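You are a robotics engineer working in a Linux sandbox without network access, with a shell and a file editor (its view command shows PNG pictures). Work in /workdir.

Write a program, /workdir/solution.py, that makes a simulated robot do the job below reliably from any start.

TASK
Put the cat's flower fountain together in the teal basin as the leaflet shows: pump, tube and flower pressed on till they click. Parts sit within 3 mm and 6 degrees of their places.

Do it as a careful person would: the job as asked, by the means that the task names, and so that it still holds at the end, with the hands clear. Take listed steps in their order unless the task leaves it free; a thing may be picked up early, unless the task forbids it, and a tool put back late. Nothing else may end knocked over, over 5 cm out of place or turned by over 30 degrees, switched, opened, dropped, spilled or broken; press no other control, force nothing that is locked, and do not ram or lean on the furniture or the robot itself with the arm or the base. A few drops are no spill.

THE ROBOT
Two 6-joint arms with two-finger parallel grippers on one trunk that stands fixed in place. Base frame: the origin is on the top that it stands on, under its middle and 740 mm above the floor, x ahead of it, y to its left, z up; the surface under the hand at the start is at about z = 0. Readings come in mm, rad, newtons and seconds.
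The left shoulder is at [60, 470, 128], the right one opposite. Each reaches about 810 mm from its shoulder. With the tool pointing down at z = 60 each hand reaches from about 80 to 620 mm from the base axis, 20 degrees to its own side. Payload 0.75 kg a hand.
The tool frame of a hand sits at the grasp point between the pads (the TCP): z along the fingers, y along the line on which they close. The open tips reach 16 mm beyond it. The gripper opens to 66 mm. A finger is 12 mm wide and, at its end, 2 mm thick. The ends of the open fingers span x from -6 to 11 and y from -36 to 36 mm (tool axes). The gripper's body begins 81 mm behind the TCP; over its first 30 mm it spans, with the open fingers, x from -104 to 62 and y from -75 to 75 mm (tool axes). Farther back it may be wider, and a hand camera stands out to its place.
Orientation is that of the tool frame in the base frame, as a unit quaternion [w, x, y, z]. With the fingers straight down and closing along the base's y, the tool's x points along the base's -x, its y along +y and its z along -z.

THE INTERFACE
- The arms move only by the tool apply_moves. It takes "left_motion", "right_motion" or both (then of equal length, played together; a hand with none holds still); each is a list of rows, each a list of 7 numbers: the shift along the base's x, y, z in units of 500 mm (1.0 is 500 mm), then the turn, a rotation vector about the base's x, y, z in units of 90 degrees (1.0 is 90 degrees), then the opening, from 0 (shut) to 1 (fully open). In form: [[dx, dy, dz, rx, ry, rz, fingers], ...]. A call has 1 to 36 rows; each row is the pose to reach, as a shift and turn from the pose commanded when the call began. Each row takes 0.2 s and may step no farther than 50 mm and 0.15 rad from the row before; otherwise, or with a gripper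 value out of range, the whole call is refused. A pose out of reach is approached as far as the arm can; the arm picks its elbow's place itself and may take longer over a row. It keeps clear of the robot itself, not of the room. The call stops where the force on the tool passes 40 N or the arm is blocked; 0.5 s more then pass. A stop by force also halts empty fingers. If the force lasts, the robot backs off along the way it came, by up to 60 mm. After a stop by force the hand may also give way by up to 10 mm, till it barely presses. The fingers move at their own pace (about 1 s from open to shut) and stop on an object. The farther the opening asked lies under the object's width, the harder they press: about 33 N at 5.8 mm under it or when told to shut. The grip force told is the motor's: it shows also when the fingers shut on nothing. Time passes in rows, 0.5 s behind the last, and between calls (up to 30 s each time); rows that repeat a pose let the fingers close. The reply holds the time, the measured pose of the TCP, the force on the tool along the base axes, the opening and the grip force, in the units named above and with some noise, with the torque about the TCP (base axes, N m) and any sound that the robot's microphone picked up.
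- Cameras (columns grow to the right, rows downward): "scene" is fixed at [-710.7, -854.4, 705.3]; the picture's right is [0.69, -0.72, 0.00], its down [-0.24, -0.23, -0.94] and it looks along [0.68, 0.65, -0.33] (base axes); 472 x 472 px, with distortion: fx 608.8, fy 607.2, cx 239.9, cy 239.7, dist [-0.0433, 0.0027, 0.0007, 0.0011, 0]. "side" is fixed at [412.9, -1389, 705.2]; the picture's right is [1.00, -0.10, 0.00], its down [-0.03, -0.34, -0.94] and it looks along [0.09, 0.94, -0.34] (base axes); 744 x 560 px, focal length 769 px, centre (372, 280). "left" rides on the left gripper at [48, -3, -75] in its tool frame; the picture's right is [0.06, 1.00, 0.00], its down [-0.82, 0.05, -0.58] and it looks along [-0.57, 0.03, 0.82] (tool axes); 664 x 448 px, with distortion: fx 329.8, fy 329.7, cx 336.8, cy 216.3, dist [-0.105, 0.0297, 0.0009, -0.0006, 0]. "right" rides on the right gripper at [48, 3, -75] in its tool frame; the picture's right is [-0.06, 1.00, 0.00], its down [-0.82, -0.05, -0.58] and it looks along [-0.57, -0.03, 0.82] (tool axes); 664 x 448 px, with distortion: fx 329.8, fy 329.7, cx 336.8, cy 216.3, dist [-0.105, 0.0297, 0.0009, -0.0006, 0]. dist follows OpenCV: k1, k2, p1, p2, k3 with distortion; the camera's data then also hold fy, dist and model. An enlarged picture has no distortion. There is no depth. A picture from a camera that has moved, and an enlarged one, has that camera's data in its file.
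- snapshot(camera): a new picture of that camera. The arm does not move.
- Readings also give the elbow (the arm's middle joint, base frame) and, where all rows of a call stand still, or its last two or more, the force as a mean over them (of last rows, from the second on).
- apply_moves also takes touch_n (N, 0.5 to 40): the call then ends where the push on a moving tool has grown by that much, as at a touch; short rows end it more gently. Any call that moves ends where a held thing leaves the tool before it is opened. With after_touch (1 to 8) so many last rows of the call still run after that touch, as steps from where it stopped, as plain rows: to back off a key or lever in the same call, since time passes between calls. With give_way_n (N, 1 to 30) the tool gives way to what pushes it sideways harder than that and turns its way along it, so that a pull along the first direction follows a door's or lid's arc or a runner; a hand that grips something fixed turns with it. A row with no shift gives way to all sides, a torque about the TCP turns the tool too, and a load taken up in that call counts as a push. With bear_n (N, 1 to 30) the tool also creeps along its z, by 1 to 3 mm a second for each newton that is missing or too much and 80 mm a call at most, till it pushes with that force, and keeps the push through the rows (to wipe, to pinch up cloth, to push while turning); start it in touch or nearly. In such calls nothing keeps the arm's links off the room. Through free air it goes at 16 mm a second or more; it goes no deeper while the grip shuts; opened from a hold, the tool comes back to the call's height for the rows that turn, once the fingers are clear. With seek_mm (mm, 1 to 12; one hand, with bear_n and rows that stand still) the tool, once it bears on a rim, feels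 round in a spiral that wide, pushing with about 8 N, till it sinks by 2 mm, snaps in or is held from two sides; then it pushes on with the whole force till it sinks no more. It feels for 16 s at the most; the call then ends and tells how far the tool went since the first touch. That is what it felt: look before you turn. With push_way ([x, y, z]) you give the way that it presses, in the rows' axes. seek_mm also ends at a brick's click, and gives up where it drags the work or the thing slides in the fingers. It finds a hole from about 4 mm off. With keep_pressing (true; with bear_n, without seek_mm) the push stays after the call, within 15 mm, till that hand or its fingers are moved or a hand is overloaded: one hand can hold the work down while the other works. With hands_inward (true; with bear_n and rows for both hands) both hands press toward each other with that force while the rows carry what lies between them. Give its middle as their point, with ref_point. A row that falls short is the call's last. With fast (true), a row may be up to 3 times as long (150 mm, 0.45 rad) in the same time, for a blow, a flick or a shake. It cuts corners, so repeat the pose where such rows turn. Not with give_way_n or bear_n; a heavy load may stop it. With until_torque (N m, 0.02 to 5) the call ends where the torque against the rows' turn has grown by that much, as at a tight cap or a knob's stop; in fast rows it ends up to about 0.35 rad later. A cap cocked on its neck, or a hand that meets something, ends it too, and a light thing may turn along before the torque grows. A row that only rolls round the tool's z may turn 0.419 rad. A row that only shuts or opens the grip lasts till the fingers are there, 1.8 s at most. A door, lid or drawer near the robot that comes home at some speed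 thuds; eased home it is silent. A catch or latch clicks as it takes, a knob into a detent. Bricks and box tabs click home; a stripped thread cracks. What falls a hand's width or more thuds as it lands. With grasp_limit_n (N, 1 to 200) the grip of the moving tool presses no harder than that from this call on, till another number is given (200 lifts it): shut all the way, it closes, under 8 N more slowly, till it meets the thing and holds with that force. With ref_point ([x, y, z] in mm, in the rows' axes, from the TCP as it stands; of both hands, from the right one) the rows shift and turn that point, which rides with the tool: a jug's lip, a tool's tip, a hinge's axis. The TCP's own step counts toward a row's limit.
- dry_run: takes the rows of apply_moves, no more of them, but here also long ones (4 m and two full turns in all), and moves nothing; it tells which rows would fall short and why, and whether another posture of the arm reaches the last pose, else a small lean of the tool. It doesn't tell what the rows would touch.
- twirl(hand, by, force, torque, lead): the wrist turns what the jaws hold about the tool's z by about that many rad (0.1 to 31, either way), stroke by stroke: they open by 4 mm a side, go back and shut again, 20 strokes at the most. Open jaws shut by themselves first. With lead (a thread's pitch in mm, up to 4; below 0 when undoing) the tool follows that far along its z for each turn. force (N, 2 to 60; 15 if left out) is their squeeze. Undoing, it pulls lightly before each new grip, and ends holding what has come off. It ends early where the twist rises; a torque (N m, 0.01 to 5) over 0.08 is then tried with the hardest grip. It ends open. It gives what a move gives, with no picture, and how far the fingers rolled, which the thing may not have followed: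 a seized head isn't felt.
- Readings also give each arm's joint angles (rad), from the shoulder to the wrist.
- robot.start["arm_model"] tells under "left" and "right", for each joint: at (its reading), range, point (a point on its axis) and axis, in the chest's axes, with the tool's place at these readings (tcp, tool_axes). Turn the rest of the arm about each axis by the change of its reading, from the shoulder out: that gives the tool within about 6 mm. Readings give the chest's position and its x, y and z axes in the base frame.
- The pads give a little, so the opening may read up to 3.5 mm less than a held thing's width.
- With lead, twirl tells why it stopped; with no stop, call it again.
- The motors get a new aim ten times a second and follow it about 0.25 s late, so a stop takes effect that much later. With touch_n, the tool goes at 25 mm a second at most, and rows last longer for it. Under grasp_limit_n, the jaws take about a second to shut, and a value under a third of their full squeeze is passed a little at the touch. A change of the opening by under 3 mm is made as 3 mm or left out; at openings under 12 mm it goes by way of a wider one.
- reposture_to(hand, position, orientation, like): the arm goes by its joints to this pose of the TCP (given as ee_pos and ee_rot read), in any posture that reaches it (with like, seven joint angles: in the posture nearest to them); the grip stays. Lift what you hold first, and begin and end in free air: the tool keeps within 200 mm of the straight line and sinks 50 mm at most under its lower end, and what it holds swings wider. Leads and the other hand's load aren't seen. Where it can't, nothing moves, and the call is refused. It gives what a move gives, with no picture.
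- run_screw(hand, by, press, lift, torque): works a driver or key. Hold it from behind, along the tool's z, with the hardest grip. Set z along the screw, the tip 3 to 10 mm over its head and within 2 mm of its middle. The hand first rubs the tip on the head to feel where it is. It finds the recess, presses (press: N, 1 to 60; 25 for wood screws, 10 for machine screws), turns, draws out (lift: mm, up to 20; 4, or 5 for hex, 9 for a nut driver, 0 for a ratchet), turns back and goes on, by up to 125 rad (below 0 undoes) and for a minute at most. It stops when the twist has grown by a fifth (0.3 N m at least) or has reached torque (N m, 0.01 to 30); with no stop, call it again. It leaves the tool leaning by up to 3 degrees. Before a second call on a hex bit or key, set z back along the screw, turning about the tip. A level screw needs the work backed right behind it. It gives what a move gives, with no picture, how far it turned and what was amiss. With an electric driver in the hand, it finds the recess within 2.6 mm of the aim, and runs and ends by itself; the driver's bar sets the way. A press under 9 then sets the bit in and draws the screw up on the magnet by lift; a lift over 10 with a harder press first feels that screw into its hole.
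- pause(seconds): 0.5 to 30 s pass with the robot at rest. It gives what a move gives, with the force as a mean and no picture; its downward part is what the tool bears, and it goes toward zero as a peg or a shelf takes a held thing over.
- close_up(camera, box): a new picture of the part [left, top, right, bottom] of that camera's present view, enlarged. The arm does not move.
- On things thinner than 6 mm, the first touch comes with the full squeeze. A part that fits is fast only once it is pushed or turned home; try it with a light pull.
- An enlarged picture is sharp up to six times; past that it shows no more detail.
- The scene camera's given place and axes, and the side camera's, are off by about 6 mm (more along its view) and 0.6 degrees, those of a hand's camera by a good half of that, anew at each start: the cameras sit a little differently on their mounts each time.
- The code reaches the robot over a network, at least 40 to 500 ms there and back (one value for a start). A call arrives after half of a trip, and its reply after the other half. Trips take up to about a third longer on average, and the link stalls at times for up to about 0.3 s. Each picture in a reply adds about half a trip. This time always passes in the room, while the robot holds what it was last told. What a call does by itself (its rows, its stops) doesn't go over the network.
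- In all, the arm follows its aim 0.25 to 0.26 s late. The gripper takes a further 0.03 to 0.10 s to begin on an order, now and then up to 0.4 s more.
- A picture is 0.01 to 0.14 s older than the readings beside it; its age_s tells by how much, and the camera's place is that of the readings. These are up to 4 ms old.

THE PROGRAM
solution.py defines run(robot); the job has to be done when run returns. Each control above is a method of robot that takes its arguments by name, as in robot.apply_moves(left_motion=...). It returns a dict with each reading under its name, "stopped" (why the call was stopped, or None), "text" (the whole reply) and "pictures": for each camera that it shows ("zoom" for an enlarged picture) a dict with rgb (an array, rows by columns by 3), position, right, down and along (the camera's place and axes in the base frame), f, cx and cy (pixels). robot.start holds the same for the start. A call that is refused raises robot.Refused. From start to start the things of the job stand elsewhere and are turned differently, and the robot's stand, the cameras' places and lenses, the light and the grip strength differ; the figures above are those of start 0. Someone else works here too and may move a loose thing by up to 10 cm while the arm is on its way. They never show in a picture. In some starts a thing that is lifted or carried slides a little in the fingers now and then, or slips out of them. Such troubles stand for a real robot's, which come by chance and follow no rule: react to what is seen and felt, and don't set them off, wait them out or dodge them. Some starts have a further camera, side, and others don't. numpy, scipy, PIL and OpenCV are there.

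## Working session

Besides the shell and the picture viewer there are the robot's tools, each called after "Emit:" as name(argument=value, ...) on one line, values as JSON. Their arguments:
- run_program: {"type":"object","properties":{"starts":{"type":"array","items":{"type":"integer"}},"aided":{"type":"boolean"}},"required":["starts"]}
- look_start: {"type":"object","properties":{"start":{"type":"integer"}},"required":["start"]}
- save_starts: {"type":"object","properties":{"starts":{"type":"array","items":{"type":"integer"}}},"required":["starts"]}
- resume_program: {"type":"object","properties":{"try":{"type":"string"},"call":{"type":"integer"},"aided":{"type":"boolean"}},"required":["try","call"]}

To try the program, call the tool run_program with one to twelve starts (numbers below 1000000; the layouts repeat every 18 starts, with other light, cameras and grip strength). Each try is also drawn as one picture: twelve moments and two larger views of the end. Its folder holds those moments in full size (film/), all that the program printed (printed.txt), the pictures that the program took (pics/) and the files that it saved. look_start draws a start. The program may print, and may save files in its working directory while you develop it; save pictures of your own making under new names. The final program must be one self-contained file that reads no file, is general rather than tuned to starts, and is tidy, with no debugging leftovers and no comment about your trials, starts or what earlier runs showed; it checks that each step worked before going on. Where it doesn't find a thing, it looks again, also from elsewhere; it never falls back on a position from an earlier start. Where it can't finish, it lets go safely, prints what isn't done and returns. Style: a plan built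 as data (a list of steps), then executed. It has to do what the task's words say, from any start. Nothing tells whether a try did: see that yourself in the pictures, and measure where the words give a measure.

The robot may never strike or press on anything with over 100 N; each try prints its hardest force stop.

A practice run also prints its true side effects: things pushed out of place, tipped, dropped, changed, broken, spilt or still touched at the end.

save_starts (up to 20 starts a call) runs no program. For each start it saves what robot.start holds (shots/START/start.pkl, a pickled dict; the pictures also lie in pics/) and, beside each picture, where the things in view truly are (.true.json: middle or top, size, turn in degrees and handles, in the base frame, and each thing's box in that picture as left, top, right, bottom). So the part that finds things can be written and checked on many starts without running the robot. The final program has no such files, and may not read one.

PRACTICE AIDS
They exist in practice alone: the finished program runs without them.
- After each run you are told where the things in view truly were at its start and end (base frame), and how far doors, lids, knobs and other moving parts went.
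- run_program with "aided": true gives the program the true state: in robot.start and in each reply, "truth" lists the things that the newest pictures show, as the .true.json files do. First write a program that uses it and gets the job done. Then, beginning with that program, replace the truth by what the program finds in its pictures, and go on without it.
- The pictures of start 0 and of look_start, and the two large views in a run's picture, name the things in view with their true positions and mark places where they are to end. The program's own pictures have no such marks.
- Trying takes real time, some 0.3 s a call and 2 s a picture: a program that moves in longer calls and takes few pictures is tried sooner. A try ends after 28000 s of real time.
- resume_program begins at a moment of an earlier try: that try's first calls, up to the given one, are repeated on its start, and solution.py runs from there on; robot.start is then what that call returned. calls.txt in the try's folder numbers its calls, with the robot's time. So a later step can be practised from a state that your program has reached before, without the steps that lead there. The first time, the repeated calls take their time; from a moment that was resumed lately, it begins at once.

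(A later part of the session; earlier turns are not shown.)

Emit:
run_program(starts=[163,164,165,166,167,168,169,170,171,172,173,174])

```text
start 163: the program ran to its end; ended at 576 s after 416 calls; force stops 0; side effects: none; picture: runs/044_start163/film.png
truly, at the start (base frame, mm): fountain basin middle [217.0, 13.0, 39.0], turned -88.0 degrees; foam collar middle [220.0, 158.0, 19.0], turned -88.0 degrees; filter dish middle [310.0, 288.0, 18.0], turned -88.0 degrees; charcoal pod middle [147.0, -111.0, 15.0], turned -88.0 degrees; charcoal pod middle [225.0, -129.0, 15.0], turned -88.0 degrees; drinking disc middle [325.0, -256.0, 21.0], turned -88.0 degrees; fountain pump middle [140.0, 133.0, 30.0], turned -88.0 degrees; riser tube middle [149.0, 206.0, 42.0], turned -88.0 degrees; flower spout middle [160.0, -201.0, 24.0], turned -88.0 degrees; flower fountain board middle [259.0, 14.0, 12.0], turned -88.0 degrees; flower fountain leaflet middle [558.0, 402.0, 133.0], turned -89.0 degrees; green t-shirt middle [311.0, -452.0, 32.0], its own corners (two of the hem, then the upper outer ends) [[315.0, -531.0, 1.0], [307.0, -459.0, 1.0], [409.0, -403.0, 1.0], [234.0, -507.0, 1.0]], the middle of its top edge [333.0, -368.0, 5.0], 20% lying open
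truly, at the end (base frame, mm): fountain basin middle [217.0, 14.0, 39.0], turned -88.0 degrees; foam collar middle [217.0, 14.0, 34.0], turned -89.0 degrees; filter dish middle [218.0, 13.0, 64.0], turned -94.0 degrees; charcoal pod middle [215.0, -30.0, 64.0], turned -98.0 degrees; charcoal pod middle [220.0, 56.0, 64.0], turned -90.0 degrees; drinking disc middle [217.0, 14.0, 86.0], turned -92.0 degrees; fountain pump middle [217.0, 14.0, 38.0], turned -88.0 degrees; riser tube middle [217.0, 14.0, 80.0], turned -85.0 degrees; flower spout middle [217.0, 14.0, 119.0], turned -85.0 degrees; green t-shirt middle [311.0, -452.0, 32.0], its own corners (two of the hem, then the upper outer ends) [[315.0, -531.0, 1.0], [307.0, -459.0, 1.0], [409.0, -403.0, 1.0], [234.0, -507.0, 1.0]], the middle of its top edge [333.0, -368.0, 5.0], 20% lying open; flower fountain leaflet middle [558.0, 402.0, 133.0], turned -89.0 degrees; flower fountain board middle [259.0, 14.0, 12.0], turned -88.0 degrees
At the tube: stopped in row 6 (left hand): the held thing left the tool; the commanded pose is now the measured one
At the disc: stopped in row 5 (right hand): the held thing left the tool; the commanded pose is now the measured one
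The fountain is put together.

start 164: the program ran to its end; ended at 400 s after 284 calls; force stops 0; side effects: none; picture: runs/044_start164/film.png
truly, at the start (base frame, mm): fountain basin middle [236.0, 54.0, 39.0], turned -95.0 degrees; foam collar middle [257.0, 198.0, 19.0], turned -95.0 degrees; filter dish middle [361.0, 316.0, 18.0], turned -95.0 degrees; charcoal pod middle [152.0, -60.0, 15.0], turned -95.0 degrees; charcoal pod middle [227.0, -88.0, 15.0], turned -95.0 degrees; drinking disc middle [311.0, -226.0, 21.0], turned -95.0 degrees; fountain pump middle [174.0, 182.0, 30.0], turned -95.0 degrees; riser tube middle [192.0, 254.0, 42.0], turned -95.0 degrees; flower spout middle [154.0, -151.0, 24.0], turned -95.0 degrees; flower fountain board middle [278.0, 50.0, 12.0], turned -95.0 degrees; flower fountain leaflet middle [589.0, 416.0, 133.0], turned -93.0 degrees
truly, at the end (base frame, mm): fountain basin middle [232.0, 52.0, 39.0], turned -92.0 degrees; foam collar middle [232.0, 52.0, 34.0], turned -79.0 degrees; filter dish middle [232.0, 51.0, 64.0], turned -91.0 degrees; charcoal pod middle [233.0, 93.0, 64.0], turned -91.0 degrees; charcoal pod middle [231.0, 8.0, 64.0], turned -98.0 degrees; drinking disc middle [231.0, 51.0, 86.0], turned -94.0 degrees; fountain pump middle [232.0, 52.0, 38.0], turned -93.0 degrees; riser tube middle [232.0, 52.0, 80.0], turned -88.0 degrees; flower spout middle [232.0, 51.0, 119.0], turned -96.0 degrees; green t-shirt middle [311.0, -452.0, 32.0], its own corners (two of the hem, then the upper outer ends) [[315.0, -531.0, 1.0], [307.0, -459.0, 1.0], [409.0, -403.0, 1.0], [234.0, -507.0, 1.0]], the middle of its top edge [333.0, -368.0, 5.0], 20% lying open; flower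 fountain leaflet middle [589.0, 416.0, 133.0], turned -93.0 degrees; flower fountain board middle [278.0, 50.0, 12.0], turned -95.0 degrees
The fountain is put together.

start 165: the program ran to its end; ended at 464 s after 327 calls; force stops 0; side effects: none; picture: runs/044_start165/film.png
truly, at the start (base frame, mm): fountain basin middle [274.0, -33.0, 39.0], turned -89.0 degrees; foam collar middle [279.0, 112.0, 19.0], turned -89.0 degrees; filter dish middle [370.0, 241.0, 18.0], turned -89.0 degrees; charcoal pod middle [202.0, -156.0, 15.0], turned -89.0 degrees; charcoal pod middle [280.0, -175.0, 15.0], turned -89.0 degrees; drinking disc middle [379.0, -303.0, 21.0], turned -89.0 degrees; fountain pump middle [198.0, 88.0, 30.0], turned -89.0 degrees; riser tube middle [208.0, 161.0, 42.0], turned -89.0 degrees; flower spout middle [215.0, -246.0, 24.0], turned -89.0 degrees; flower fountain board middle [316.0, -32.0, 12.0], turned -89.0 degrees; green t-shirt middle [361.0, -502.0, 32.0], its own corners (two of the hem, then the upper outer ends) [[365.0, -581.0, 1.0], [357.0, -509.0, 1.0], [459.0, -453.0, 1.0], [284.0, -557.0, 1.0]], the middle of its top edge [383.0, -418.0, 5.0], 20% lying open; flower fountain leaflet middle [662.0, 367.0, 133.0], turned -91.0 degrees
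truly, at the end (base frame, mm): fountain basin middle [274.0, -33.0, 39.0], turned -89.0 degrees; foam collar middle [274.0, -32.0, 34.0], turned -89.0 degrees; filter dish middle [274.0, -33.0, 64.0], turned -89.0 degrees; charcoal pod middle [274.0, -76.0, 64.0], turned -89.0 degrees; charcoal pod middle [272.0, 11.0, 64.0], turned -89.0 degrees; drinking disc middle [273.0, -33.0, 86.0], turned -90.0 degrees; fountain pump middle [274.0, -33.0, 38.0], turned -89.0 degrees; riser tube middle [274.0, -33.0, 80.0], turned -85.0 degrees; flower spout middle [274.0, -33.0, 119.0], turned -90.0 degrees; green t-shirt middle [361.0, -502.0, 32.0], its own corners (two of the hem, then the upper outer ends) [[365.0, -581.0, 1.0], [357.0, -509.0, 1.0], [459.0, -453.0, 1.0], [284.0, -557.0, 1.0]], the middle of its top edge [383.0, -418.0, 5.0], 20% lying open; flower fountain leaflet middle [662.0, 367.0, 133.0], turned -91.0 degrees; flower fountain board middle [316.0, -32.0, 12.0], turned -89.0 degrees
truly, parts that move: brown carton back top flap turns from 90 (shut) to 0 (open) degrees: 0 at the start, 0 to 0 on the way, 0 at the end; brown carton right top flap turns from 90 (shut) to 0 (open) degrees: -0 at the start, -0 to -0 on the way, -0 at the end; brown carton front top flap turns from 90 (shut) to 0 (open) degrees: 0 at the start, 0 to 0 on the way, 0 at the end; brown carton left top flap turns from 90 (shut) to 0 (open) degrees: 0 at the start, 0 to 0 on the way, 0 at the end
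At the disc: the disc is no longer where it was
At the disc: the disc is no longer where it was
The fountain is put together.

start 166: the program ran to its end; ended at 497 s after 301 calls; force stops 0; side effects: none; picture: runs/044_start166/film.png
truly, at the start (base frame, mm): fountain basin middle [269.0, 17.0, 39.0], turned -96.0 degrees; foam collar middle [292.0, 161.0, 19.0], turned -96.0 degrees; filter dish middle [398.0, 277.0, 18.0], turned -96.0 degrees; charcoal pod middle [182.0, -96.0, 15.0], turned -96.0 degrees; charcoal pod middle [258.0, -124.0, 15.0], turned -96.0 degrees; drinking disc middle [339.0, -264.0, 21.0], turned -96.0 degrees; fountain pump middle [209.0, 147.0, 30.0], turned -96.0 degrees; riser tube middle [228.0, 218.0, 42.0], turned -96.0 degrees; flower spout middle [183.0, -187.0, 24.0], turned -96.0 degrees; flower fountain board middle [311.0, 13.0, 12.0], turned -96.0 degrees; flower fountain leaflet middle [651.0, 365.0, 133.0], turned -87.0 degrees; green t-shirt middle [361.0, -502.0, 32.0], its own corners (two of the hem, then the upper outer ends) [[365.0, -581.0, 1.0], [357.0, -509.0, 1.0], [459.0, -453.0, 1.0], [284.0, -557.0, 1.0]], the middle of its top edge [383.0, -418.0, 5.0], 20% lying open
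truly, at the end (base frame, mm): fountain basin middle [268.0, 19.0, 39.0], turned -97.0 degrees; foam collar middle [268.0, 20.0, 34.0], turned -79.0 degrees; filter dish middle [269.0, 18.0, 64.0], turned -98.0 degrees; charcoal pod middle [274.0, 61.0, 64.0], turned -98.0 degrees; charcoal pod middle [262.0, -25.0, 64.0], turned -97.0 degrees; drinking disc middle [268.0, 19.0, 86.0], turned -97.0 degrees; fountain pump middle [268.0, 19.0, 38.0], turned -101.0 degrees; riser tube middle [268.0, 19.0, 80.0], turned -96.0 degrees; flower spout middle [268.0, 19.0, 119.0], turned -102.0 degrees; green t-shirt middle [361.0, -502.0, 32.0], its own corners (two of the hem, then the upper outer ends) [[365.0, -581.0, 1.0], [357.0, -509.0, 1.0], [459.0, -453.0, 1.0], [284.0, -557.0, 1.0]], the middle of its top edge [383.0, -418.0, 5.0], 20% lying open; flower fountain leaflet middle [651.0, 365.0, 133.0], turned -87.0 degrees; flower fountain board middle [311.0, 13.0, 12.0], turned -96.0 degrees
The fountain is put together.

start 167: the program ran to its end; ended at 500 s after 308 calls; force stops 0; side effects: none; picture: runs/044_start167/film.png
truly, at the start (base frame, mm): fountain basin middle [271.0, 17.0, 39.0], turned -97.0 degrees; foam collar middle [294.0, 160.0, 19.0], turned -97.0 degrees; filter dish middle [401.0, 276.0, 18.0], turned -97.0 degrees; charcoal pod middle [183.0, -96.0, 15.0], turned -97.0 degrees; charcoal pod middle [259.0, -125.0, 15.0], turned -97.0 degrees; drinking disc middle [339.0, -265.0, 21.0], turned -97.0 degrees; fountain pump middle [211.0, 147.0, 30.0], turned -97.0 degrees; riser tube middle [230.0, 218.0, 42.0], turned -97.0 degrees; flower spout middle [184.0, -186.0, 24.0], turned -97.0 degrees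; flower fountain board middle [312.0, 12.0, 12.0], turned -97.0 degrees; resin cartridge middle [422.0, -205.0, -142.0], turned -90.0 degrees; flower fountain leaflet middle [635.0, 360.0, 133.0], turned -86.0 degrees; filter base middle [366.0, 70.0, -141.0], turned -90.0 degrees; water purifier board middle [310.0, 70.0, -168.0], turned -90.0 degrees
truly, at the end (base frame, mm): fountain basin middle [271.0, 17.0, 39.0], turned -97.0 degrees; foam collar middle [270.0, 17.0, 34.0], turned -78.0 degrees; filter dish middle [271.0, 16.0, 64.0], turned -95.0 degrees; charcoal pod middle [266.0, -27.0, 64.0], turned -96.0 degrees; charcoal pod middle [274.0, 59.0, 64.0], turned -96.0 degrees; drinking disc middle [270.0, 16.0, 86.0], turned -97.0 degrees; fountain pump middle [271.0, 17.0, 38.0], turned -97.0 degrees; riser tube middle [271.0, 17.0, 80.0], turned -94.0 degrees; flower spout middle [271.0, 17.0, 119.0], turned -98.0 degrees; green t-shirt middle [361.0, -502.0, 32.0], its own corners (two of the hem, then the upper outer ends) [[365.0, -581.0, 1.0], [357.0, -509.0, 1.0], [459.0, -453.0, 1.0], [284.0, -557.0, 1.0]], the middle of its top edge [383.0, -418.0, 5.0], 20% lying open; flower fountain leaflet middle [635.0, 360.0, 133.0], turned -86.0 degrees; resin cartridge middle [422.0, -205.0, -142.0], turned -90.0 degrees; flower fountain board middle [312.0, 12.0, 12.0], turned -97.0 degrees
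truly, parts that move: brown carton back bottom flap turns from 90 (shut) to 0 (open) degrees: 0 at the start, 0 to 0 on the way, 0 at the end; brown carton front bottom flap turns from 90 (shut) to 0 (open) degrees: 0 at the start, 0 to 0 on the way, 0 at the end; brown carton left bottom flap turns from 90 (shut) to 0 (open) degrees: 0 at the start, 0 to 0 on the way, 0 at the end
The fountain is put together.

start 168: the program ran to its end; ended at 429 s after 302 calls; force stops 0; side effects: none; picture: runs/044_start168/film.png
truly, at the start (base frame, mm): fountain basin middle [226.0, 13.0, 39.0], turned -91.0 degrees; foam collar middle [235.0, 158.0, 19.0], turned -91.0 degrees; filter dish middle [329.0, 284.0, 18.0], turned -91.0 degrees; charcoal pod middle [151.0, -108.0, 15.0], turned -91.0 degrees; charcoal pod middle [229.0, -129.0, 15.0], turned -91.0 degrees; drinking disc middle [323.0, -260.0, 21.0], turned -91.0 degrees; fountain pump middle [153.0, 136.0, 30.0], turned -91.0 degrees; riser tube middle [165.0, 209.0, 42.0], turned -91.0 degrees; flower spout middle [161.0, -198.0, 24.0], turned -91.0 degrees; flower fountain board middle [268.0, 13.0, 12.0], turned -91.0 degrees; green t-shirt middle [311.0, -452.0, 32.0], its own corners (two of the hem, then the upper outer ends) [[315.0, -531.0, 1.0], [307.0, -459.0, 1.0], [409.0, -403.0, 1.0], [234.0, -507.0, 1.0]], the middle of its top edge [333.0, -368.0, 5.0], 20% lying open; flower fountain leaflet middle [578.0, 410.0, 133.0], turned -88.0 degrees
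truly, at the end (base frame, mm): fountain basin middle [226.0, 13.0, 39.0], turned -91.0 degrees; foam collar middle [226.0, 14.0, 34.0], turned -92.0 degrees; filter dish middle [226.0, 12.0, 64.0], turned -92.0 degrees; charcoal pod middle [224.0, -31.0, 64.0], turned -94.0 degrees; charcoal pod middle [227.0, 55.0, 64.0], turned -91.0 degrees; drinking disc middle [225.0, 13.0, 86.0], turned -92.0 degrees; fountain pump middle [226.0, 13.0, 38.0], turned -91.0 degrees; riser tube middle [226.0, 13.0, 80.0], turned -90.0 degrees; flower spout middle [226.0, 13.0, 119.0], turned -93.0 degrees; green t-shirt middle [311.0, -452.0, 32.0], its own corners (two of the hem, then the upper outer ends) [[315.0, -531.0, 1.0], [307.0, -459.0, 1.0], [409.0, -403.0, 1.0], [234.0, -507.0, 1.0]], the middle of its top edge [333.0, -368.0, 5.0], 20% lying open; flower fountain leaflet middle [578.0, 410.0, 133.0], turned -88.0 degrees; flower fountain board middle [268.0, 13.0, 12.0], turned -91.0 degrees
At the tube: the tube is no longer where it was
The fountain is put together.

start 169: the program ran to its end; ended at 491 s after 334 calls; force stops 0; side effects: none; picture: runs/044_start169/film.png
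truly, at the start (base frame, mm): fountain basin middle [267.0, 14.0, 39.0], turned -99.0 degrees; foam collar middle [298.0, 156.0, 19.0], turned -99.0 degrees; filter dish middle [411.0, 266.0, 18.0], turned -99.0 degrees; charcoal pod middle [174.0, -94.0, 15.0], turned -99.0 degrees; charcoal pod middle [248.0, -127.0, 15.0], turned -99.0 degrees; drinking disc middle [321.0, -271.0, 21.0], turned -99.0 degrees; fountain pump middle [214.0, 147.0, 30.0], turned -99.0 degrees; riser tube middle [237.0, 217.0, 42.0], turned -99.0 degrees; flower spout middle [170.0, -185.0, 24.0], turned -99.0 degrees; flower fountain board middle [309.0, 7.0, 12.0], turned -99.0 degrees; flower fountain leaflet middle [648.0, 366.0, 133.0], turned -91.0 degrees
truly, at the end (base frame, mm): fountain basin middle [263.0, 15.0, 39.0], turned -100.0 degrees; foam collar middle [267.0, 5.0, 47.0], turned -72.0 degrees; filter dish middle [411.0, 266.0, 18.0], turned -99.0 degrees; charcoal pod middle [174.0, -94.0, 15.0], turned -99.0 degrees; charcoal pod middle [248.0, -127.0, 15.0], turned -99.0 degrees; drinking disc middle [321.0, -271.0, 21.0], turned -99.0 degrees; fountain pump middle [263.0, 15.0, 38.0], turned -101.0 degrees; riser tube middle [237.0, 217.0, 42.0], turned -99.0 degrees; flower spout middle [170.0, -185.0, 24.0], turned -99.0 degrees; green t-shirt middle [361.0, -502.0, 32.0], its own corners (two of the hem, then the upper outer ends) [[365.0, -581.0, 1.0], [357.0, -509.0, 1.0], [459.0, -453.0, 1.0], [284.0, -557.0, 1.0]], the middle of its top edge [383.0, -418.0, 5.0], 20% lying open; flower fountain leaflet middle [648.0, 366.0, 133.0], turned -91.0 degrees; flower fountain board middle [309.0, 7.0, 12.0], turned -99.0 degrees
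At the collar: the collar is not in its place
At the collar: stopped in row 4 (left hand): the held thing left the tool; the commanded pose is now the measured one
At the collar: the collar was not found
At the collar: the collar was not found
Not done: collar, tube, dish, pod, pod, disc, flower

start 170: the program ran to its end; ended at 550 s after 306 calls; force stops 0; side effects: none; picture: runs/044_start170/film.png
truly, at the start (base frame, mm): fountain basin middle [265.0, -25.0, 39.0], turned -90.0 degrees; foam collar middle [272.0, 120.0, 19.0], turned -90.0 degrees; filter dish middle [366.0, 247.0, 18.0], turned -90.0 degrees; charcoal pod middle [190.0, -147.0, 15.0], turned -90.0 degrees; charcoal pod middle [268.0, -167.0, 15.0], turned -90.0 degrees; drinking disc middle [364.0, -297.0, 21.0], turned -90.0 degrees; fountain pump middle [191.0, 97.0, 30.0], turned -90.0 degrees; riser tube middle [202.0, 170.0, 42.0], turned -90.0 degrees; flower spout middle [201.0, -237.0, 24.0], turned -90.0 degrees; flower fountain board middle [307.0, -25.0, 12.0], turned -90.0 degrees; filter base middle [366.0, 70.0, -141.0], turned -90.0 degrees; green t-shirt middle [361.0, -502.0, 32.0], its own corners (two of the hem, then the upper outer ends) [[365.0, -581.0, 1.0], [357.0, -509.0, 1.0], [459.0, -453.0, 1.0], [284.0, -557.0, 1.0]], the middle of its top edge [383.0, -418.0, 5.0], 20% lying open; water purifier board middle [310.0, 70.0, -168.0], turned -90.0 degrees; resin cartridge middle [422.0, -205.0, -142.0], turned -90.0 degrees; flower fountain leaflet middle [666.0, 364.0, 133.0], turned -91.0 degrees
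truly, at the end (base frame, mm): fountain basin middle [264.0, -25.0, 39.0], turned -90.0 degrees; foam collar middle [264.0, -24.0, 34.0], turned -90.0 degrees; filter dish middle [264.0, -25.0, 64.0], turned -90.0 degrees; charcoal pod middle [263.0, 18.0, 64.0], turned -91.0 degrees; charcoal pod middle [264.0, -68.0, 64.0], turned -90.0 degrees; drinking disc middle [264.0, -24.0, 86.0], turned -91.0 degrees; fountain pump middle [264.0, -25.0, 38.0], turned -91.0 degrees; riser tube middle [264.0, -25.0, 80.0], turned -82.0 degrees; flower spout middle [264.0, -25.0, 119.0], turned -90.0 degrees; green t-shirt middle [361.0, -502.0, 32.0], its own corners (two of the hem, then the upper outer ends) [[365.0, -581.0, 1.0], [357.0, -509.0, 1.0], [459.0, -453.0, 1.0], [284.0, -557.0, 1.0]], the middle of its top edge [383.0, -418.0, 5.0], 20% lying open; flower fountain leaflet middle [666.0, 364.0, 133.0], turned -91.0 degrees; flower fountain board middle [307.0, -25.0, 12.0], turned -90.0 degrees; resin cartridge middle [422.0, -205.0, -142.0], turned -90.0 degrees
truly, parts that move: brown carton back bottom flap turns from 90 (shut) to 0 (open) degrees: 0 at the start, 0 to 0 on the way, 0 at the end; brown carton front bottom flap turns from 90 (shut) to 0 (open) degrees: 0 at the start, 0 to 0 on the way, 0 at the end
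At the dish: the dish is no longer where it was
At the dish: the dish is no longer where it was
The fountain is put together.

start 171: the program ran to its end; ended at 437 s after 310 calls; force stops 0; side effects: none; picture: runs/044_start171/film.png
truly, at the start (base frame, mm): fountain basin middle [270.0, 15.0, 39.0], turned -89.0 degrees; foam collar middle [273.0, 160.0, 19.0], turned -89.0 degrees; filter dish middle [363.0, 289.0, 18.0], turned -89.0 degrees; charcoal pod middle [199.0, -109.0, 15.0], turned -89.0 degrees; charcoal pod middle [277.0, -127.0, 15.0], turned -89.0 degrees; drinking disc middle [376.0, -255.0, 21.0], turned -89.0 degrees; fountain pump middle [193.0, 135.0, 30.0], turned -89.0 degrees; riser tube middle [202.0, 208.0, 42.0], turned -89.0 degrees; flower spout middle [212.0, -199.0, 24.0], turned -89.0 degrees; flower fountain board middle [312.0, 16.0, 12.0], turned -89.0 degrees; filter base middle [366.0, 70.0, -141.0], turned -90.0 degrees; resin cartridge middle [422.0, -205.0, -142.0], turned -90.0 degrees; water purifier board middle [310.0, 70.0, -168.0], turned -90.0 degrees; flower fountain leaflet middle [663.0, 366.0, 133.0], turned -88.0 degrees
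truly, at the end (base frame, mm): fountain basin middle [270.0, 15.0, 39.0], turned -89.0 degrees; foam collar middle [269.0, 15.0, 34.0], turned -89.0 degrees; filter dish middle [270.0, 14.0, 64.0], turned -86.0 degrees; charcoal pod middle [267.0, 57.0, 64.0], turned -93.0 degrees; charcoal pod middle [273.0, -28.0, 64.0], turned -93.0 degrees; drinking disc middle [270.0, 15.0, 86.0], turned -88.0 degrees; fountain pump middle [270.0, 15.0, 38.0], turned -89.0 degrees; riser tube middle [270.0, 15.0, 80.0], turned -86.0 degrees; flower spout middle [270.0, 15.0, 119.0], turned -88.0 degrees; green t-shirt middle [361.0, -502.0, 32.0], its own corners (two of the hem, then the upper outer ends) [[365.0, -581.0, 1.0], [357.0, -509.0, 1.0], [459.0, -453.0, 1.0], [284.0, -557.0, 1.0]], the middle of its top edge [383.0, -418.0, 5.0], 20% lying open; flower fountain leaflet middle [663.0, 366.0, 133.0], turned -88.0 degrees; resin cartridge middle [422.0, -205.0, -142.0], turned -90.0 degrees; flower fountain board middle [312.0, 16.0, 12.0], turned -89.0 degrees
truly, parts that move: brown carton back bottom flap turns from 90 (shut) to 0 (open) degrees: 0 at the start, 0 to 0 on the way, 0 at the end; brown carton front bottom flap turns from 90 (shut) to 0 (open) degrees: 0 at the start, 0 to 0 on the way, 0 at the end; brown carton left bottom flap turns from 90 (shut) to 0 (open) degrees: 0 at the start, 0 to 0 on the way, 0 at the end
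At the pod: the pod is no longer where it was
At the pod: the pod is no longer where it was
The fountain is put together.

start 172: the program ran to its end; ended at 485 s after 351 calls; force stops 0; side effects: none; picture: runs/044_start172/film.png
truly, at the start (base frame, mm): fountain basin middle [251.0, 9.0, 39.0], turned -84.0 degrees; foam collar middle [244.0, 154.0, 19.0], turned -84.0 degrees; filter dish middle [325.0, 289.0, 18.0], turned -84.0 degrees; charcoal pod middle [190.0, -120.0, 15.0], turned -84.0 degrees; charcoal pod middle [269.0, -132.0, 15.0], turned -84.0 degrees; drinking disc middle [377.0, -252.0, 21.0], turned -84.0 degrees; fountain pump middle [166.0, 123.0, 30.0], turned -84.0 degrees; riser tube middle [170.0, 197.0, 42.0], turned -84.0 degrees; flower spout middle [209.0, -208.0, 24.0], turned -84.0 degrees; flower fountain board middle [293.0, 13.0, 12.0], turned -84.0 degrees; green t-shirt middle [361.0, -502.0, 32.0], its own corners (two of the hem, then the upper outer ends) [[365.0, -581.0, 1.0], [357.0, -509.0, 1.0], [459.0, -453.0, 1.0], [284.0, -557.0, 1.0]], the middle of its top edge [383.0, -418.0, 5.0], 20% lying open; flower fountain leaflet middle [630.0, 361.0, 133.0], turned -85.0 degrees
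truly, at the end (base frame, mm): fountain basin middle [251.0, 9.0, 39.0], turned -84.0 degrees; foam collar middle [251.0, 9.0, 34.0], turned -85.0 degrees; filter dish middle [251.0, 8.0, 64.0], turned -82.0 degrees; charcoal pod middle [246.0, 50.0, 64.0], turned -77.0 degrees; charcoal pod middle [256.0, -35.0, 64.0], turned -81.0 degrees; drinking disc middle [251.0, 8.0, 86.0], turned -83.0 degrees; fountain pump middle [251.0, 9.0, 38.0], turned -86.0 degrees; riser tube middle [251.0, 9.0, 80.0], turned -82.0 degrees; flower spout middle [251.0, 9.0, 119.0], turned -83.0 degrees; green t-shirt middle [361.0, -502.0, 32.0], its own corners (two of the hem, then the upper outer ends) [[365.0, -581.0, 1.0], [357.0, -509.0, 1.0], [459.0, -453.0, 1.0], [284.0, -557.0, 1.0]], the middle of its top edge [383.0, -418.0, 5.0], 20% lying open; flower fountain leaflet middle [630.0, 361.0, 133.0], turned -85.0 degrees; flower fountain board middle [293.0, 13.0, 12.0], turned -84.0 degrees
At the collar: stopped in row 1 (left hand): the held thing left the tool; the commanded pose is now the measured one
The fountain is put together.

start 173: the program ran to its end; ended at 507 s after 348 calls; force stops 0; side effects: none; picture: runs/044_start173/film.png
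truly, at the start (base frame, mm): fountain basin middle [265.0, 22.0, 39.0], turned -86.0 degrees; foam collar middle [263.0, 167.0, 19.0], turned -86.0 degrees; filter dish middle [347.0, 299.0, 18.0], turned -86.0 degrees; charcoal pod middle [199.0, -105.0, 15.0], turned -86.0 degrees; charcoal pod middle [278.0, -120.0, 15.0], turned -86.0 degrees; drinking disc middle [382.0, -244.0, 21.0], turned -86.0 degrees; fountain pump middle [183.0, 139.0, 30.0], turned -86.0 degrees; riser tube middle [190.0, 212.0, 42.0], turned -86.0 degrees; flower spout middle [215.0, -194.0, 24.0], turned -86.0 degrees; flower fountain board middle [307.0, 24.0, 12.0], turned -86.0 degrees; filter housing middle [418.0, 342.0, -110.0], turned -90.0 degrees; green t-shirt middle [361.0, -502.0, 32.0], its own corners (two of the hem, then the upper outer ends) [[365.0, -581.0, 1.0], [357.0, -509.0, 1.0], [459.0, -453.0, 1.0], [284.0, -557.0, 1.0]], the middle of its top edge [383.0, -418.0, 5.0], 20% lying open; flower fountain leaflet middle [662.0, 357.0, 133.0], turned -89.0 degrees; filter base middle [366.0, 70.0, -141.0], turned -90.0 degrees; water purifier board middle [310.0, 70.0, -168.0], turned -90.0 degrees
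truly, at the end (base frame, mm): fountain basin middle [264.0, 20.0, 39.0], turned -87.0 degrees; foam collar middle [264.0, 21.0, 34.0], turned -84.0 degrees; filter dish middle [263.0, 21.0, 64.0], turned -87.0 degrees; charcoal pod middle [265.0, -22.0, 64.0], turned -92.0 degrees; drinking disc middle [264.0, 19.0, 86.0], turned -87.0 degrees; fountain pump middle [264.0, 20.0, 38.0], turned -83.0 degrees; riser tube middle [264.0, 20.0, 80.0], turned -86.0 degrees; flower spout middle [264.0, 20.0, 119.0], turned -81.0 degrees; green t-shirt middle [361.0, -502.0, 32.0], its own corners (two of the hem, then the upper outer ends) [[365.0, -581.0, 1.0], [357.0, -509.0, 1.0], [459.0, -453.0, 1.0], [284.0, -557.0, 1.0]], the middle of its top edge [383.0, -418.0, 5.0], 20% lying open; filter housing middle [418.0, 342.0, -110.0], turned -90.0 degrees; flower fountain leaflet middle [662.0, 357.0, 133.0], turned -89.0 degrees; flower fountain board middle [307.0, 24.0, 12.0], turned -86.0 degrees
truly, parts that move: fold-out airer turns from 0 (shut) to 90 (open) degrees: 0 at the start, 0 to 0 on the way, 0 at the end
At the disc: stopped in row 7 (right hand): the held thing left the tool; the commanded pose is now the measured one
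The fountain is put together.

start 174: the program ran to its end; ended at 596 s after 375 calls; force stops 0; side effects: none; picture: runs/044_start174/film.png
truly, at the start (base frame, mm): fountain basin middle [271.0, -13.0, 39.0], turned -88.0 degrees; foam collar middle [273.0, 132.0, 19.0], turned -88.0 degrees; filter dish middle [361.0, 263.0, 18.0], turned -88.0 degrees; charcoal pod middle [201.0, -137.0, 15.0], turned -88.0 degrees; charcoal pod middle [280.0, -155.0, 15.0], turned -88.0 degrees; drinking disc middle [381.0, -281.0, 21.0], turned -88.0 degrees; fountain pump middle [193.0, 107.0, 30.0], turned -88.0 degrees; riser tube middle [201.0, 180.0, 42.0], turned -88.0 degrees; flower spout middle [216.0, -227.0, 24.0], turned -88.0 degrees; flower fountain board middle [313.0, -11.0, 12.0], turned -88.0 degrees; resin cartridge middle [422.0, -205.0, -142.0], turned -90.0 degrees; green t-shirt middle [361.0, -502.0, 32.0], its own corners (two of the hem, then the upper outer ends) [[365.0, -581.0, 1.0], [357.0, -509.0, 1.0], [459.0, -453.0, 1.0], [284.0, -557.0, 1.0]], the middle of its top edge [383.0, -418.0, 5.0], 20% lying open; filter base middle [366.0, 70.0, -141.0], turned -90.0 degrees; flower fountain leaflet middle [659.0, 361.0, 133.0], turned -90.0 degrees; water purifier board middle [310.0, 70.0, -168.0], turned -90.0 degrees
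truly, at the end (base frame, mm): fountain basin middle [271.0, -13.0, 39.0], turned -88.0 degrees; foam collar middle [271.0, -12.0, 34.0], turned -83.0 degrees; filter dish middle [271.0, -13.0, 64.0], turned -90.0 degrees; charcoal pod middle [271.0, -56.0, 64.0], turned -91.0 degrees; charcoal pod middle [271.0, 31.0, 64.0], turned -88.0 degrees; drinking disc middle [270.0, -13.0, 86.0], turned -98.0 degrees; fountain pump middle [271.0, -13.0, 38.0], turned -60.0 degrees; riser tube middle [271.0, -13.0, 80.0], turned -86.0 degrees; flower spout middle [271.0, -13.0, 119.0], turned -89.0 degrees; green t-shirt middle [361.0, -502.0, 32.0], its own corners (two of the hem, then the upper outer ends) [[365.0, -581.0, 1.0], [357.0, -509.0, 1.0], [459.0, -453.0, 1.0], [284.0, -557.0, 1.0]], the middle of its top edge [383.0, -418.0, 5.0], 20% lying open; flower fountain leaflet middle [659.0, 361.0, 133.0], turned -90.0 degrees; resin cartridge middle [422.0, -205.0, -142.0], turned -90.0 degrees; flower fountain board middle [313.0, -11.0, 12.0], turned -88.0 degrees
truly, parts that move: brown carton back bottom flap turns from 90 (shut) to 0 (open) degrees: 0 at the start, 0 to 0 on the way, 0 at the end; brown carton left bottom flap turns from 90 (shut) to 0 (open) degrees: 0 at the start, 0 to 0 on the way, 0 at the end
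At the pump: the pump is no longer where it was
At the disc: stopped in row 7 (right hand): the held thing left the tool; the commanded pose is now the measured one
The fountain is put together.
```

```bash
cd /workdir; sed -n '/pick collar/,$p' runs/044_start169/log.txt | head -90 | cut -c1-170; echo; grep CONFIRM runs/044_start173/log.txt | cut -c1-120; grep -h "pick " runs/044_start*/log.txt | awk '{print $3,$5}' | sort | uniq -c | tr '\n' ';'
```

```text
 71 pick collar choice 0 yaw -80 of -65 roll 0 lean 12 open 66 room 21
 75   [37] see collar score 0.79 seen 670 moved [-1.2 -3.5 -1.3] turned [-0.2  0.1  0.0] 
 78   [38] see collar score 0.80 seen 702 moved [-0.2  0.7  0.1] turned [-0.3  0.1  0.0] 
 78 above [ 0.4 -0.6 27.2]
 80   [39] see collar score 0.82 seen 760 moved [ 0.3  0.4 -0.1] turned [-0.5  0.2  0.0] 
 80 down [ 1.2 -2.4 -0.5]
 81 gripped 52.2 0.9
 85   [40] part score 0.86 seen 702 moved [ 0.6 -0.6  2.2] turned [-1.2 -1.3 -0.1] near 0.43 wide 0.86
 85   [41] stack score 0.72 seen 1262 moved [-0.1 -0.5 -0.1] turned [0.0 0.0 0.0] 
 87   [42] part score 0.83 seen 703 moved [-0.3  0.0 -0.2] turned [-0.0 -0.2 -0.3] near 0.83 wide 0.83
 87   [43] stack score 0.79 seen 1289 moved [-0.1  0.5 -0.2] turned [0.1 0.0 0.0] 
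 90   [44] part score 0.84 seen 709 moved [-0.1 -0.1  0.0] turned [ 0.0 -0.0  0.0] near 0.84 wide 0.84
 90   [45] stack score 0.79 seen 1447 moved [0.1 0.1 0.1] turned [-0.0 -0.0  0.0] 
 90 over [0.0 0.2 4.2] tilt 0.1 
 91 lower 14 [ 1.7  0.1 16.0] tilt [-0.0 -0.3  0.1] F [0.1 1.4 3.7] w 52.8
 92 lower -2 [2.6 0.0 4.3] tilt [-0.1 -0.7  0.2] F [0.3 0.2 8.4] w 54.0
 95   [46] stack score 0.58 seen 2185 moved [-0.3 -0.3  0.3] turned [ 0.1  0.1 -0.0] 
 96   [47] inspect score 0.44 seen 671 moved [ 0.1 -8.9  1.9] turned [ 6.7  2.1 -0.0] near 0.34 wide 0.44
 96 colour 0.73
 96 CONFIRM collar None 
 96 TROUBLE collar the collar is not in its place 
101   [48] stack score 0.65 seen 2871 moved [2.7 0.8 1.4] turned [-0.1 -0.4 -0.0] 
102   [49] spot collar score 0.90 seen 976 moved [-0.5  0.6  0.7] turned [0.4 0.6 0.2] trust 0.90 at [272.0  23.0  36.0]
102 IN BASIN collar [ 0.2  0.0 14.3] tilt 20.9 
103 pick collar choice 0 yaw -65 of -65 roll 0 lean 12 open 66 room 13
106   [50] see collar score 0.81 seen 581 moved [-1.5 -0.8 -1.5] turned [ 0.2 -0.2 -0.1] 
107   [51] spot pod score 0.94 seen 526 moved [0.0 0.2 0.4] turned [-0.5 -0.0  0.0] trust 0.94 at [182.0 -89.0   6.0]
108   [52] spot pod score 0.95 seen 190 moved [-0.2  1.4  1.1] turned [-0.2 -0.4 -0.0] trust 0.76 at [ 257.0 -119.0    5.0]
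112   [53] see collar score 0.79 seen 598 moved [ 0.2  0.4 -0.1] turned [0.3 0.6 0.2] 
112 above [-0.2 -1.5 25.1]
114   [54] see collar score 0.85 seen 558 moved [ 0.2  0.4 -0.1] turned [0.2 0.2 0.1] 
114 down [-1.1 -1.9  0.1]
115 gripped 54.0 11.9
116 STOPPED stopped in row 4 (left hand): the held thing left the tool; the commanded pose is now the measured one
116 TROUBLE collar stopped in row 4 (left hand): the held thing left the tool; the commanded pose is now the measured one 
122 over place [ 1.7  1.1 30.0] tilt [ 0.0 -0.5  0.3] F [1.0 0.5 0.9] w 51.8
123 set down [ 2.8 -2.0 -7.3] tilt [-0.0 -1.3  0.0] F [-1.2  1.0  8.5] w 53.5
124 
131   [55] stack score 0.65 seen 2729 moved [-3.3  1.3 -0.5] turned [-0.1 -0.0 -0.0] 
136   [56] stack score 0.63 seen 3219 moved [9.7 2.4 1.6] turned [ 0.0 -0.0  0.0] 
137   [57] spot collar score 0.47 seen 326 moved [-0.1  0.7 -3.3] turned [ 6.7 -1.3  0.3] trust 0.47 at [263.0  29.0  10.0]
138   [58] spot collar score 0.42 seen 527 moved [ 0.3 -0.2  3.1] turned [ 4.8 -5.6  0.0] trust 0.42 at [267.0  21.0  25.0]
139   [59] spot collar score 0.44 seen 615 moved [ 0.7  0.1 -0.0] turned [-2.4 -1.4 -0.0] trust 0.44 at [261.0  14.0  34.0]
144   [60] stack score 0.61 seen 2718 moved [-1.4 -4.3  1.2] turned [-0.1  0.0  0.0] 
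147   [61] stack score 0.64 seen 1941 moved [ 2.0 -0.1 -1.2] turned [0.1 0.5 0.0] 
150   [62] stack score 0.65 seen 2283 moved [ 1.7  0.4 -0.5] turned [-0.1 -0.4 -0.0] 
155   [63] stack score 0.56 seen 2576 moved [ -3.1 -10.9  -0.1] turned [ 0.6  0.1 -0.0] 
156   [64] spot pod score 0.91 seen 199 moved [-0.1  0.2 -1.7] turned [ 2.1 -0.1 -0.1] trust 0.61 at [ 250.0 -133.0    0.0]
159   [65] stack score 0.73 seen 1131 moved [-6.9  2.8  0.5] turned [-0.7  0.5 -0.0] 
160   [66] spot pod score 0.96 seen 528 moved [ 0.2 -0.3  0.2] turned [-0.9 -0.6 -0.0] trust 0.96 at [ 171.0 -102.0    6.0]
161   [67] spot pod score 0.95 seen 512 moved [ 0.3  0.9 -2.3] turned [ 0.2 -0.6  0.0] trust 0.95 at [ 247.0 -127.0    7.0]
164   [68] stack score 0.63 seen 1748 moved [-4.2  6.7 -2.1] turned [ 0.1 -0.3  0.0] 
169   [69] stack score 0.66 seen 2923 moved [2.7 3.9 2.7] turned [ 0.4 -0.4  0.0] 
172   [70] stack score 0.64 seen 2414 moved [-4.6  3.3 -3.0] turned [0.0 0.5 0.0] 
175   [71] stack score 0.39 seen 704 moved [ 11.6  16.9 -16.2] turned [-1.7  0.9  0.0] 
176   [72] spot disc score 0.52 seen 1547 moved [-0.1 -0.1  0.3] turned [ 0.9 -0.2  0.2] trust 0.52 at [413.0 267.0  25.0]
176   [73] spot dish score 0.80 seen 1854 moved [-0.0 -0.1 -0.2] turned [-0.1 -0.0  0.2] trust 0.80 at [413.0 266.0   9.0]
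179   [74] stack score 0.63 seen 890 moved [  4.5 -13.4   2.7] turned [-0.6 -0.1  0.0] 
180   [75] spot dish score 0.79 seen 2231 moved [-0.0  0.0  0.1] turned [ 0.2 -0.0  0.2] trust 0.79 at [413.0 272.0   7.0]
183   [76] stack score 0.00 seen 0 moved [ 4.3 -2.9  1.0] turned [0.1 0.3 0.0] 
184   [77] spot tube score 0.77 seen 322 moved [-3.5  0.9 10.0] turned [ 0.9 -0.2  0.0] trust 0.77 at [251.0 233.0   9.0]
187   [78] stack score 0.00 seen 0 moved [0.0 0.0 0.0] turned [0.0 0.0 0.0] 
188   [79] spot dish score 0.79 seen 2628 moved [-0.3  0.0  0.4] turned [0.3 0.0 0.2] trust 0.79 at [415.0 275.0   9.0]
193   [80] stack score 0.63 seen 2462 moved [-10.0   8.4   4.2] turned [ 1.0  1.2 -0.0] 
194   [81] spot pod score 0.93 seen 612 moved [ 0.1  0.0 -0.0] turned [-0.3  0.4 -0.0] trust 0.93 at [160.0 -93.0   5.0]
195   [82] spot pod score 0.94 seen 616 moved [ 0.5  0.6 -0.9] turned [-0.6  0.2 -0.0] trust 0.94 at [ 237.0 -118.0    5.0]
196   [83] spot disc score 0.84 seen 1370 moved [-1.4 -0.8  2.9] turned [0.1 0.5 0.1] trust 0.84 at [ 323.0 -255.0    5.0]
197   [84] spot tube score 0.38 seen 332 moved [ 0.0  0.2 -3.8] turned [ 0.0 -1.5  0.0] trust 0.38 at [ 305.0 -464.0   -4.0]
198   [85] spot tube score 0.40 seen 331 moved [ 1.2 -1.0  3.0] turned [ 1.1  0.5 -0.0] trust 0.40 at [ 308.0 -446.0   10.0]
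201   [86] stack score 0.64 seen 3230 moved [20.5  1.8  2.8] turned [-0.4 -1.6  0.0] 
202   [87] spot flower score 0.93 seen 577 moved [-0.5 -0.2  1.0] turned [-0.1  1.0  0.3] trust 0.93 at [ 179.0 -179.0    3.0]
203   [88] spot pod score 0.96 seen 524 moved [ 0.5  0.4 -1.7] turned [-0.1  0.3 -0.0] trust 0.96 at [ 250.0 -114.0    6.0]
204   [89] spot pod score 0.95 seen 515 moved [ 0.2  0.5 -2.0] turned [-0.3  0.1 -0.0] trust 0.95 at [173.0 -88.0   6.0]
205   [90] spot disc score 0.84 seen 1343 moved [-1.3  0.2  2.2] turned [0.0 0.5 0.1] trust 0.84 at [ 337.0 -250.0    6.0]
208   [91] stack score 0.24 seen 63 moved [-0.6  1.2  0.2] turned [ 0.1  0.1 -0.0] 
211   [92] stack score 0.78 seen 456 moved [-22.2 -29.4  12.8] turned [2.7 0.6 0.0] 
212   [93] spot pod score 0.95 seen 558 moved [ 0.2 -0.3  0.4] turned [-1.8 -0.5  0.0] trust 0.95 at [ 231.0 -149.0   -7.0]
213   [94] spot disc score 0.87 seen 1754 moved [0.3 0.4 0.0] turned [-0.7  0.2 -0.2] trust 0.87 at [ 317.0 -285.0    1.0]
214   [95] spot tube score 0.34 seen 275 moved [-0.3 -1.3 -1.6] turned [ 0.5 -0.3  0.0] trust 0.34 at [ 315.0 -490.0    4.0]
217   [96] stack score 0.59 seen 936 moved [13.6 37.4 20.6] turned [-2.6  0.1  0.0] 
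218   [97] spot pod score 0.92 seen 361 moved [ 2.2  2.6 -4.6] turned [ 1.4 -1.2  0.0] trust 0.91 at [174.0 -70.0  21.0]
219   [98] spot disc score 0.87 seen 1760 moved [-1.1 -0.1  1.4] turned [0.3 0.4 0.0] trust 0.87 at [ 338.0 -228.0   14.0]
222   [99] stack score 0.00 seen 0 moved [0.0 0.0 0.0] turned [0.0 0.0 0.0] 
223   [100] spot flower score 0.89 seen 652 moved [-0.4  2.3 -4.6] turned [-0.5 -1.1 -0.5] trust 0.89 at [ 163.0 -197.0   -5.0]
224   [101] spot disc score 0.86 seen 1127 moved [ 2.4  2.0 -6.0] turned [-0.2 -1.6 -0.3] trust 0.86 at [ 322.0 -271.0    8.0]
225   [102] spot pod score 0.62 seen 597 moved [-0.5  2.7 -2.9] turned [ 0.6 -1.2  0.1] trust 0.62 at [ 163.0 -125.0   15.0]
226   [103] spot tube score 0.28 seen 296 moved [-0.6  0.2 -1.4] turned [ 0.0 -0.5 -0.0] trust 0.28 at [ 368.0 -434.0   39.0]
227   [104] spot tube score 0.35 seen 266 moved [-0.3 -1.2 -0.3] turned [ 1.0 -0.9 -0.0] trust 0.35 at [ 304.0 -477.0   32.0]
227 TROUBLE collar the collar was not found 
232   [105] stack score 0.61 seen 2924 moved [ 24.1  -9.2 -25.3] turned [ 0.5 -0.6 -0.0] 

 69 CONFIRM pump (array([ 0.0, -0.0, -0.2]), 'tilt 0.0') 
 96 CONFIRM collar (array([-0.2,  0.4,  0.1]), 'tilt 0.3') 
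139 CONFIRM tube (array([ 0.2, -0.5,  0.6]), 'tilt 0.7') 
178 CONFIRM dish (array([-0.0, -0.0,  0.0]), 'tilt 0.0') 
205 CONFIRM pod (array([ 0.0, -0.1, -0.2]), 'tilt 0.3') 
231 CONFIRM pod (array([ 0.5, -0.2, -0.5]), 'tilt 0.4') 
305 CONFIRM disc (array([-0.2,  0.3,  0.1]), 'tilt 0.0') 
346 CONFIRM flower (array([ 0.2,  0.7, -0.9]), 'tilt 0.8') 
     14 collar 0;     16 disc 0;     14 dish 0;     11 flower 0;     24 pod 0;     14 pump 0;     13 tube 0;
```

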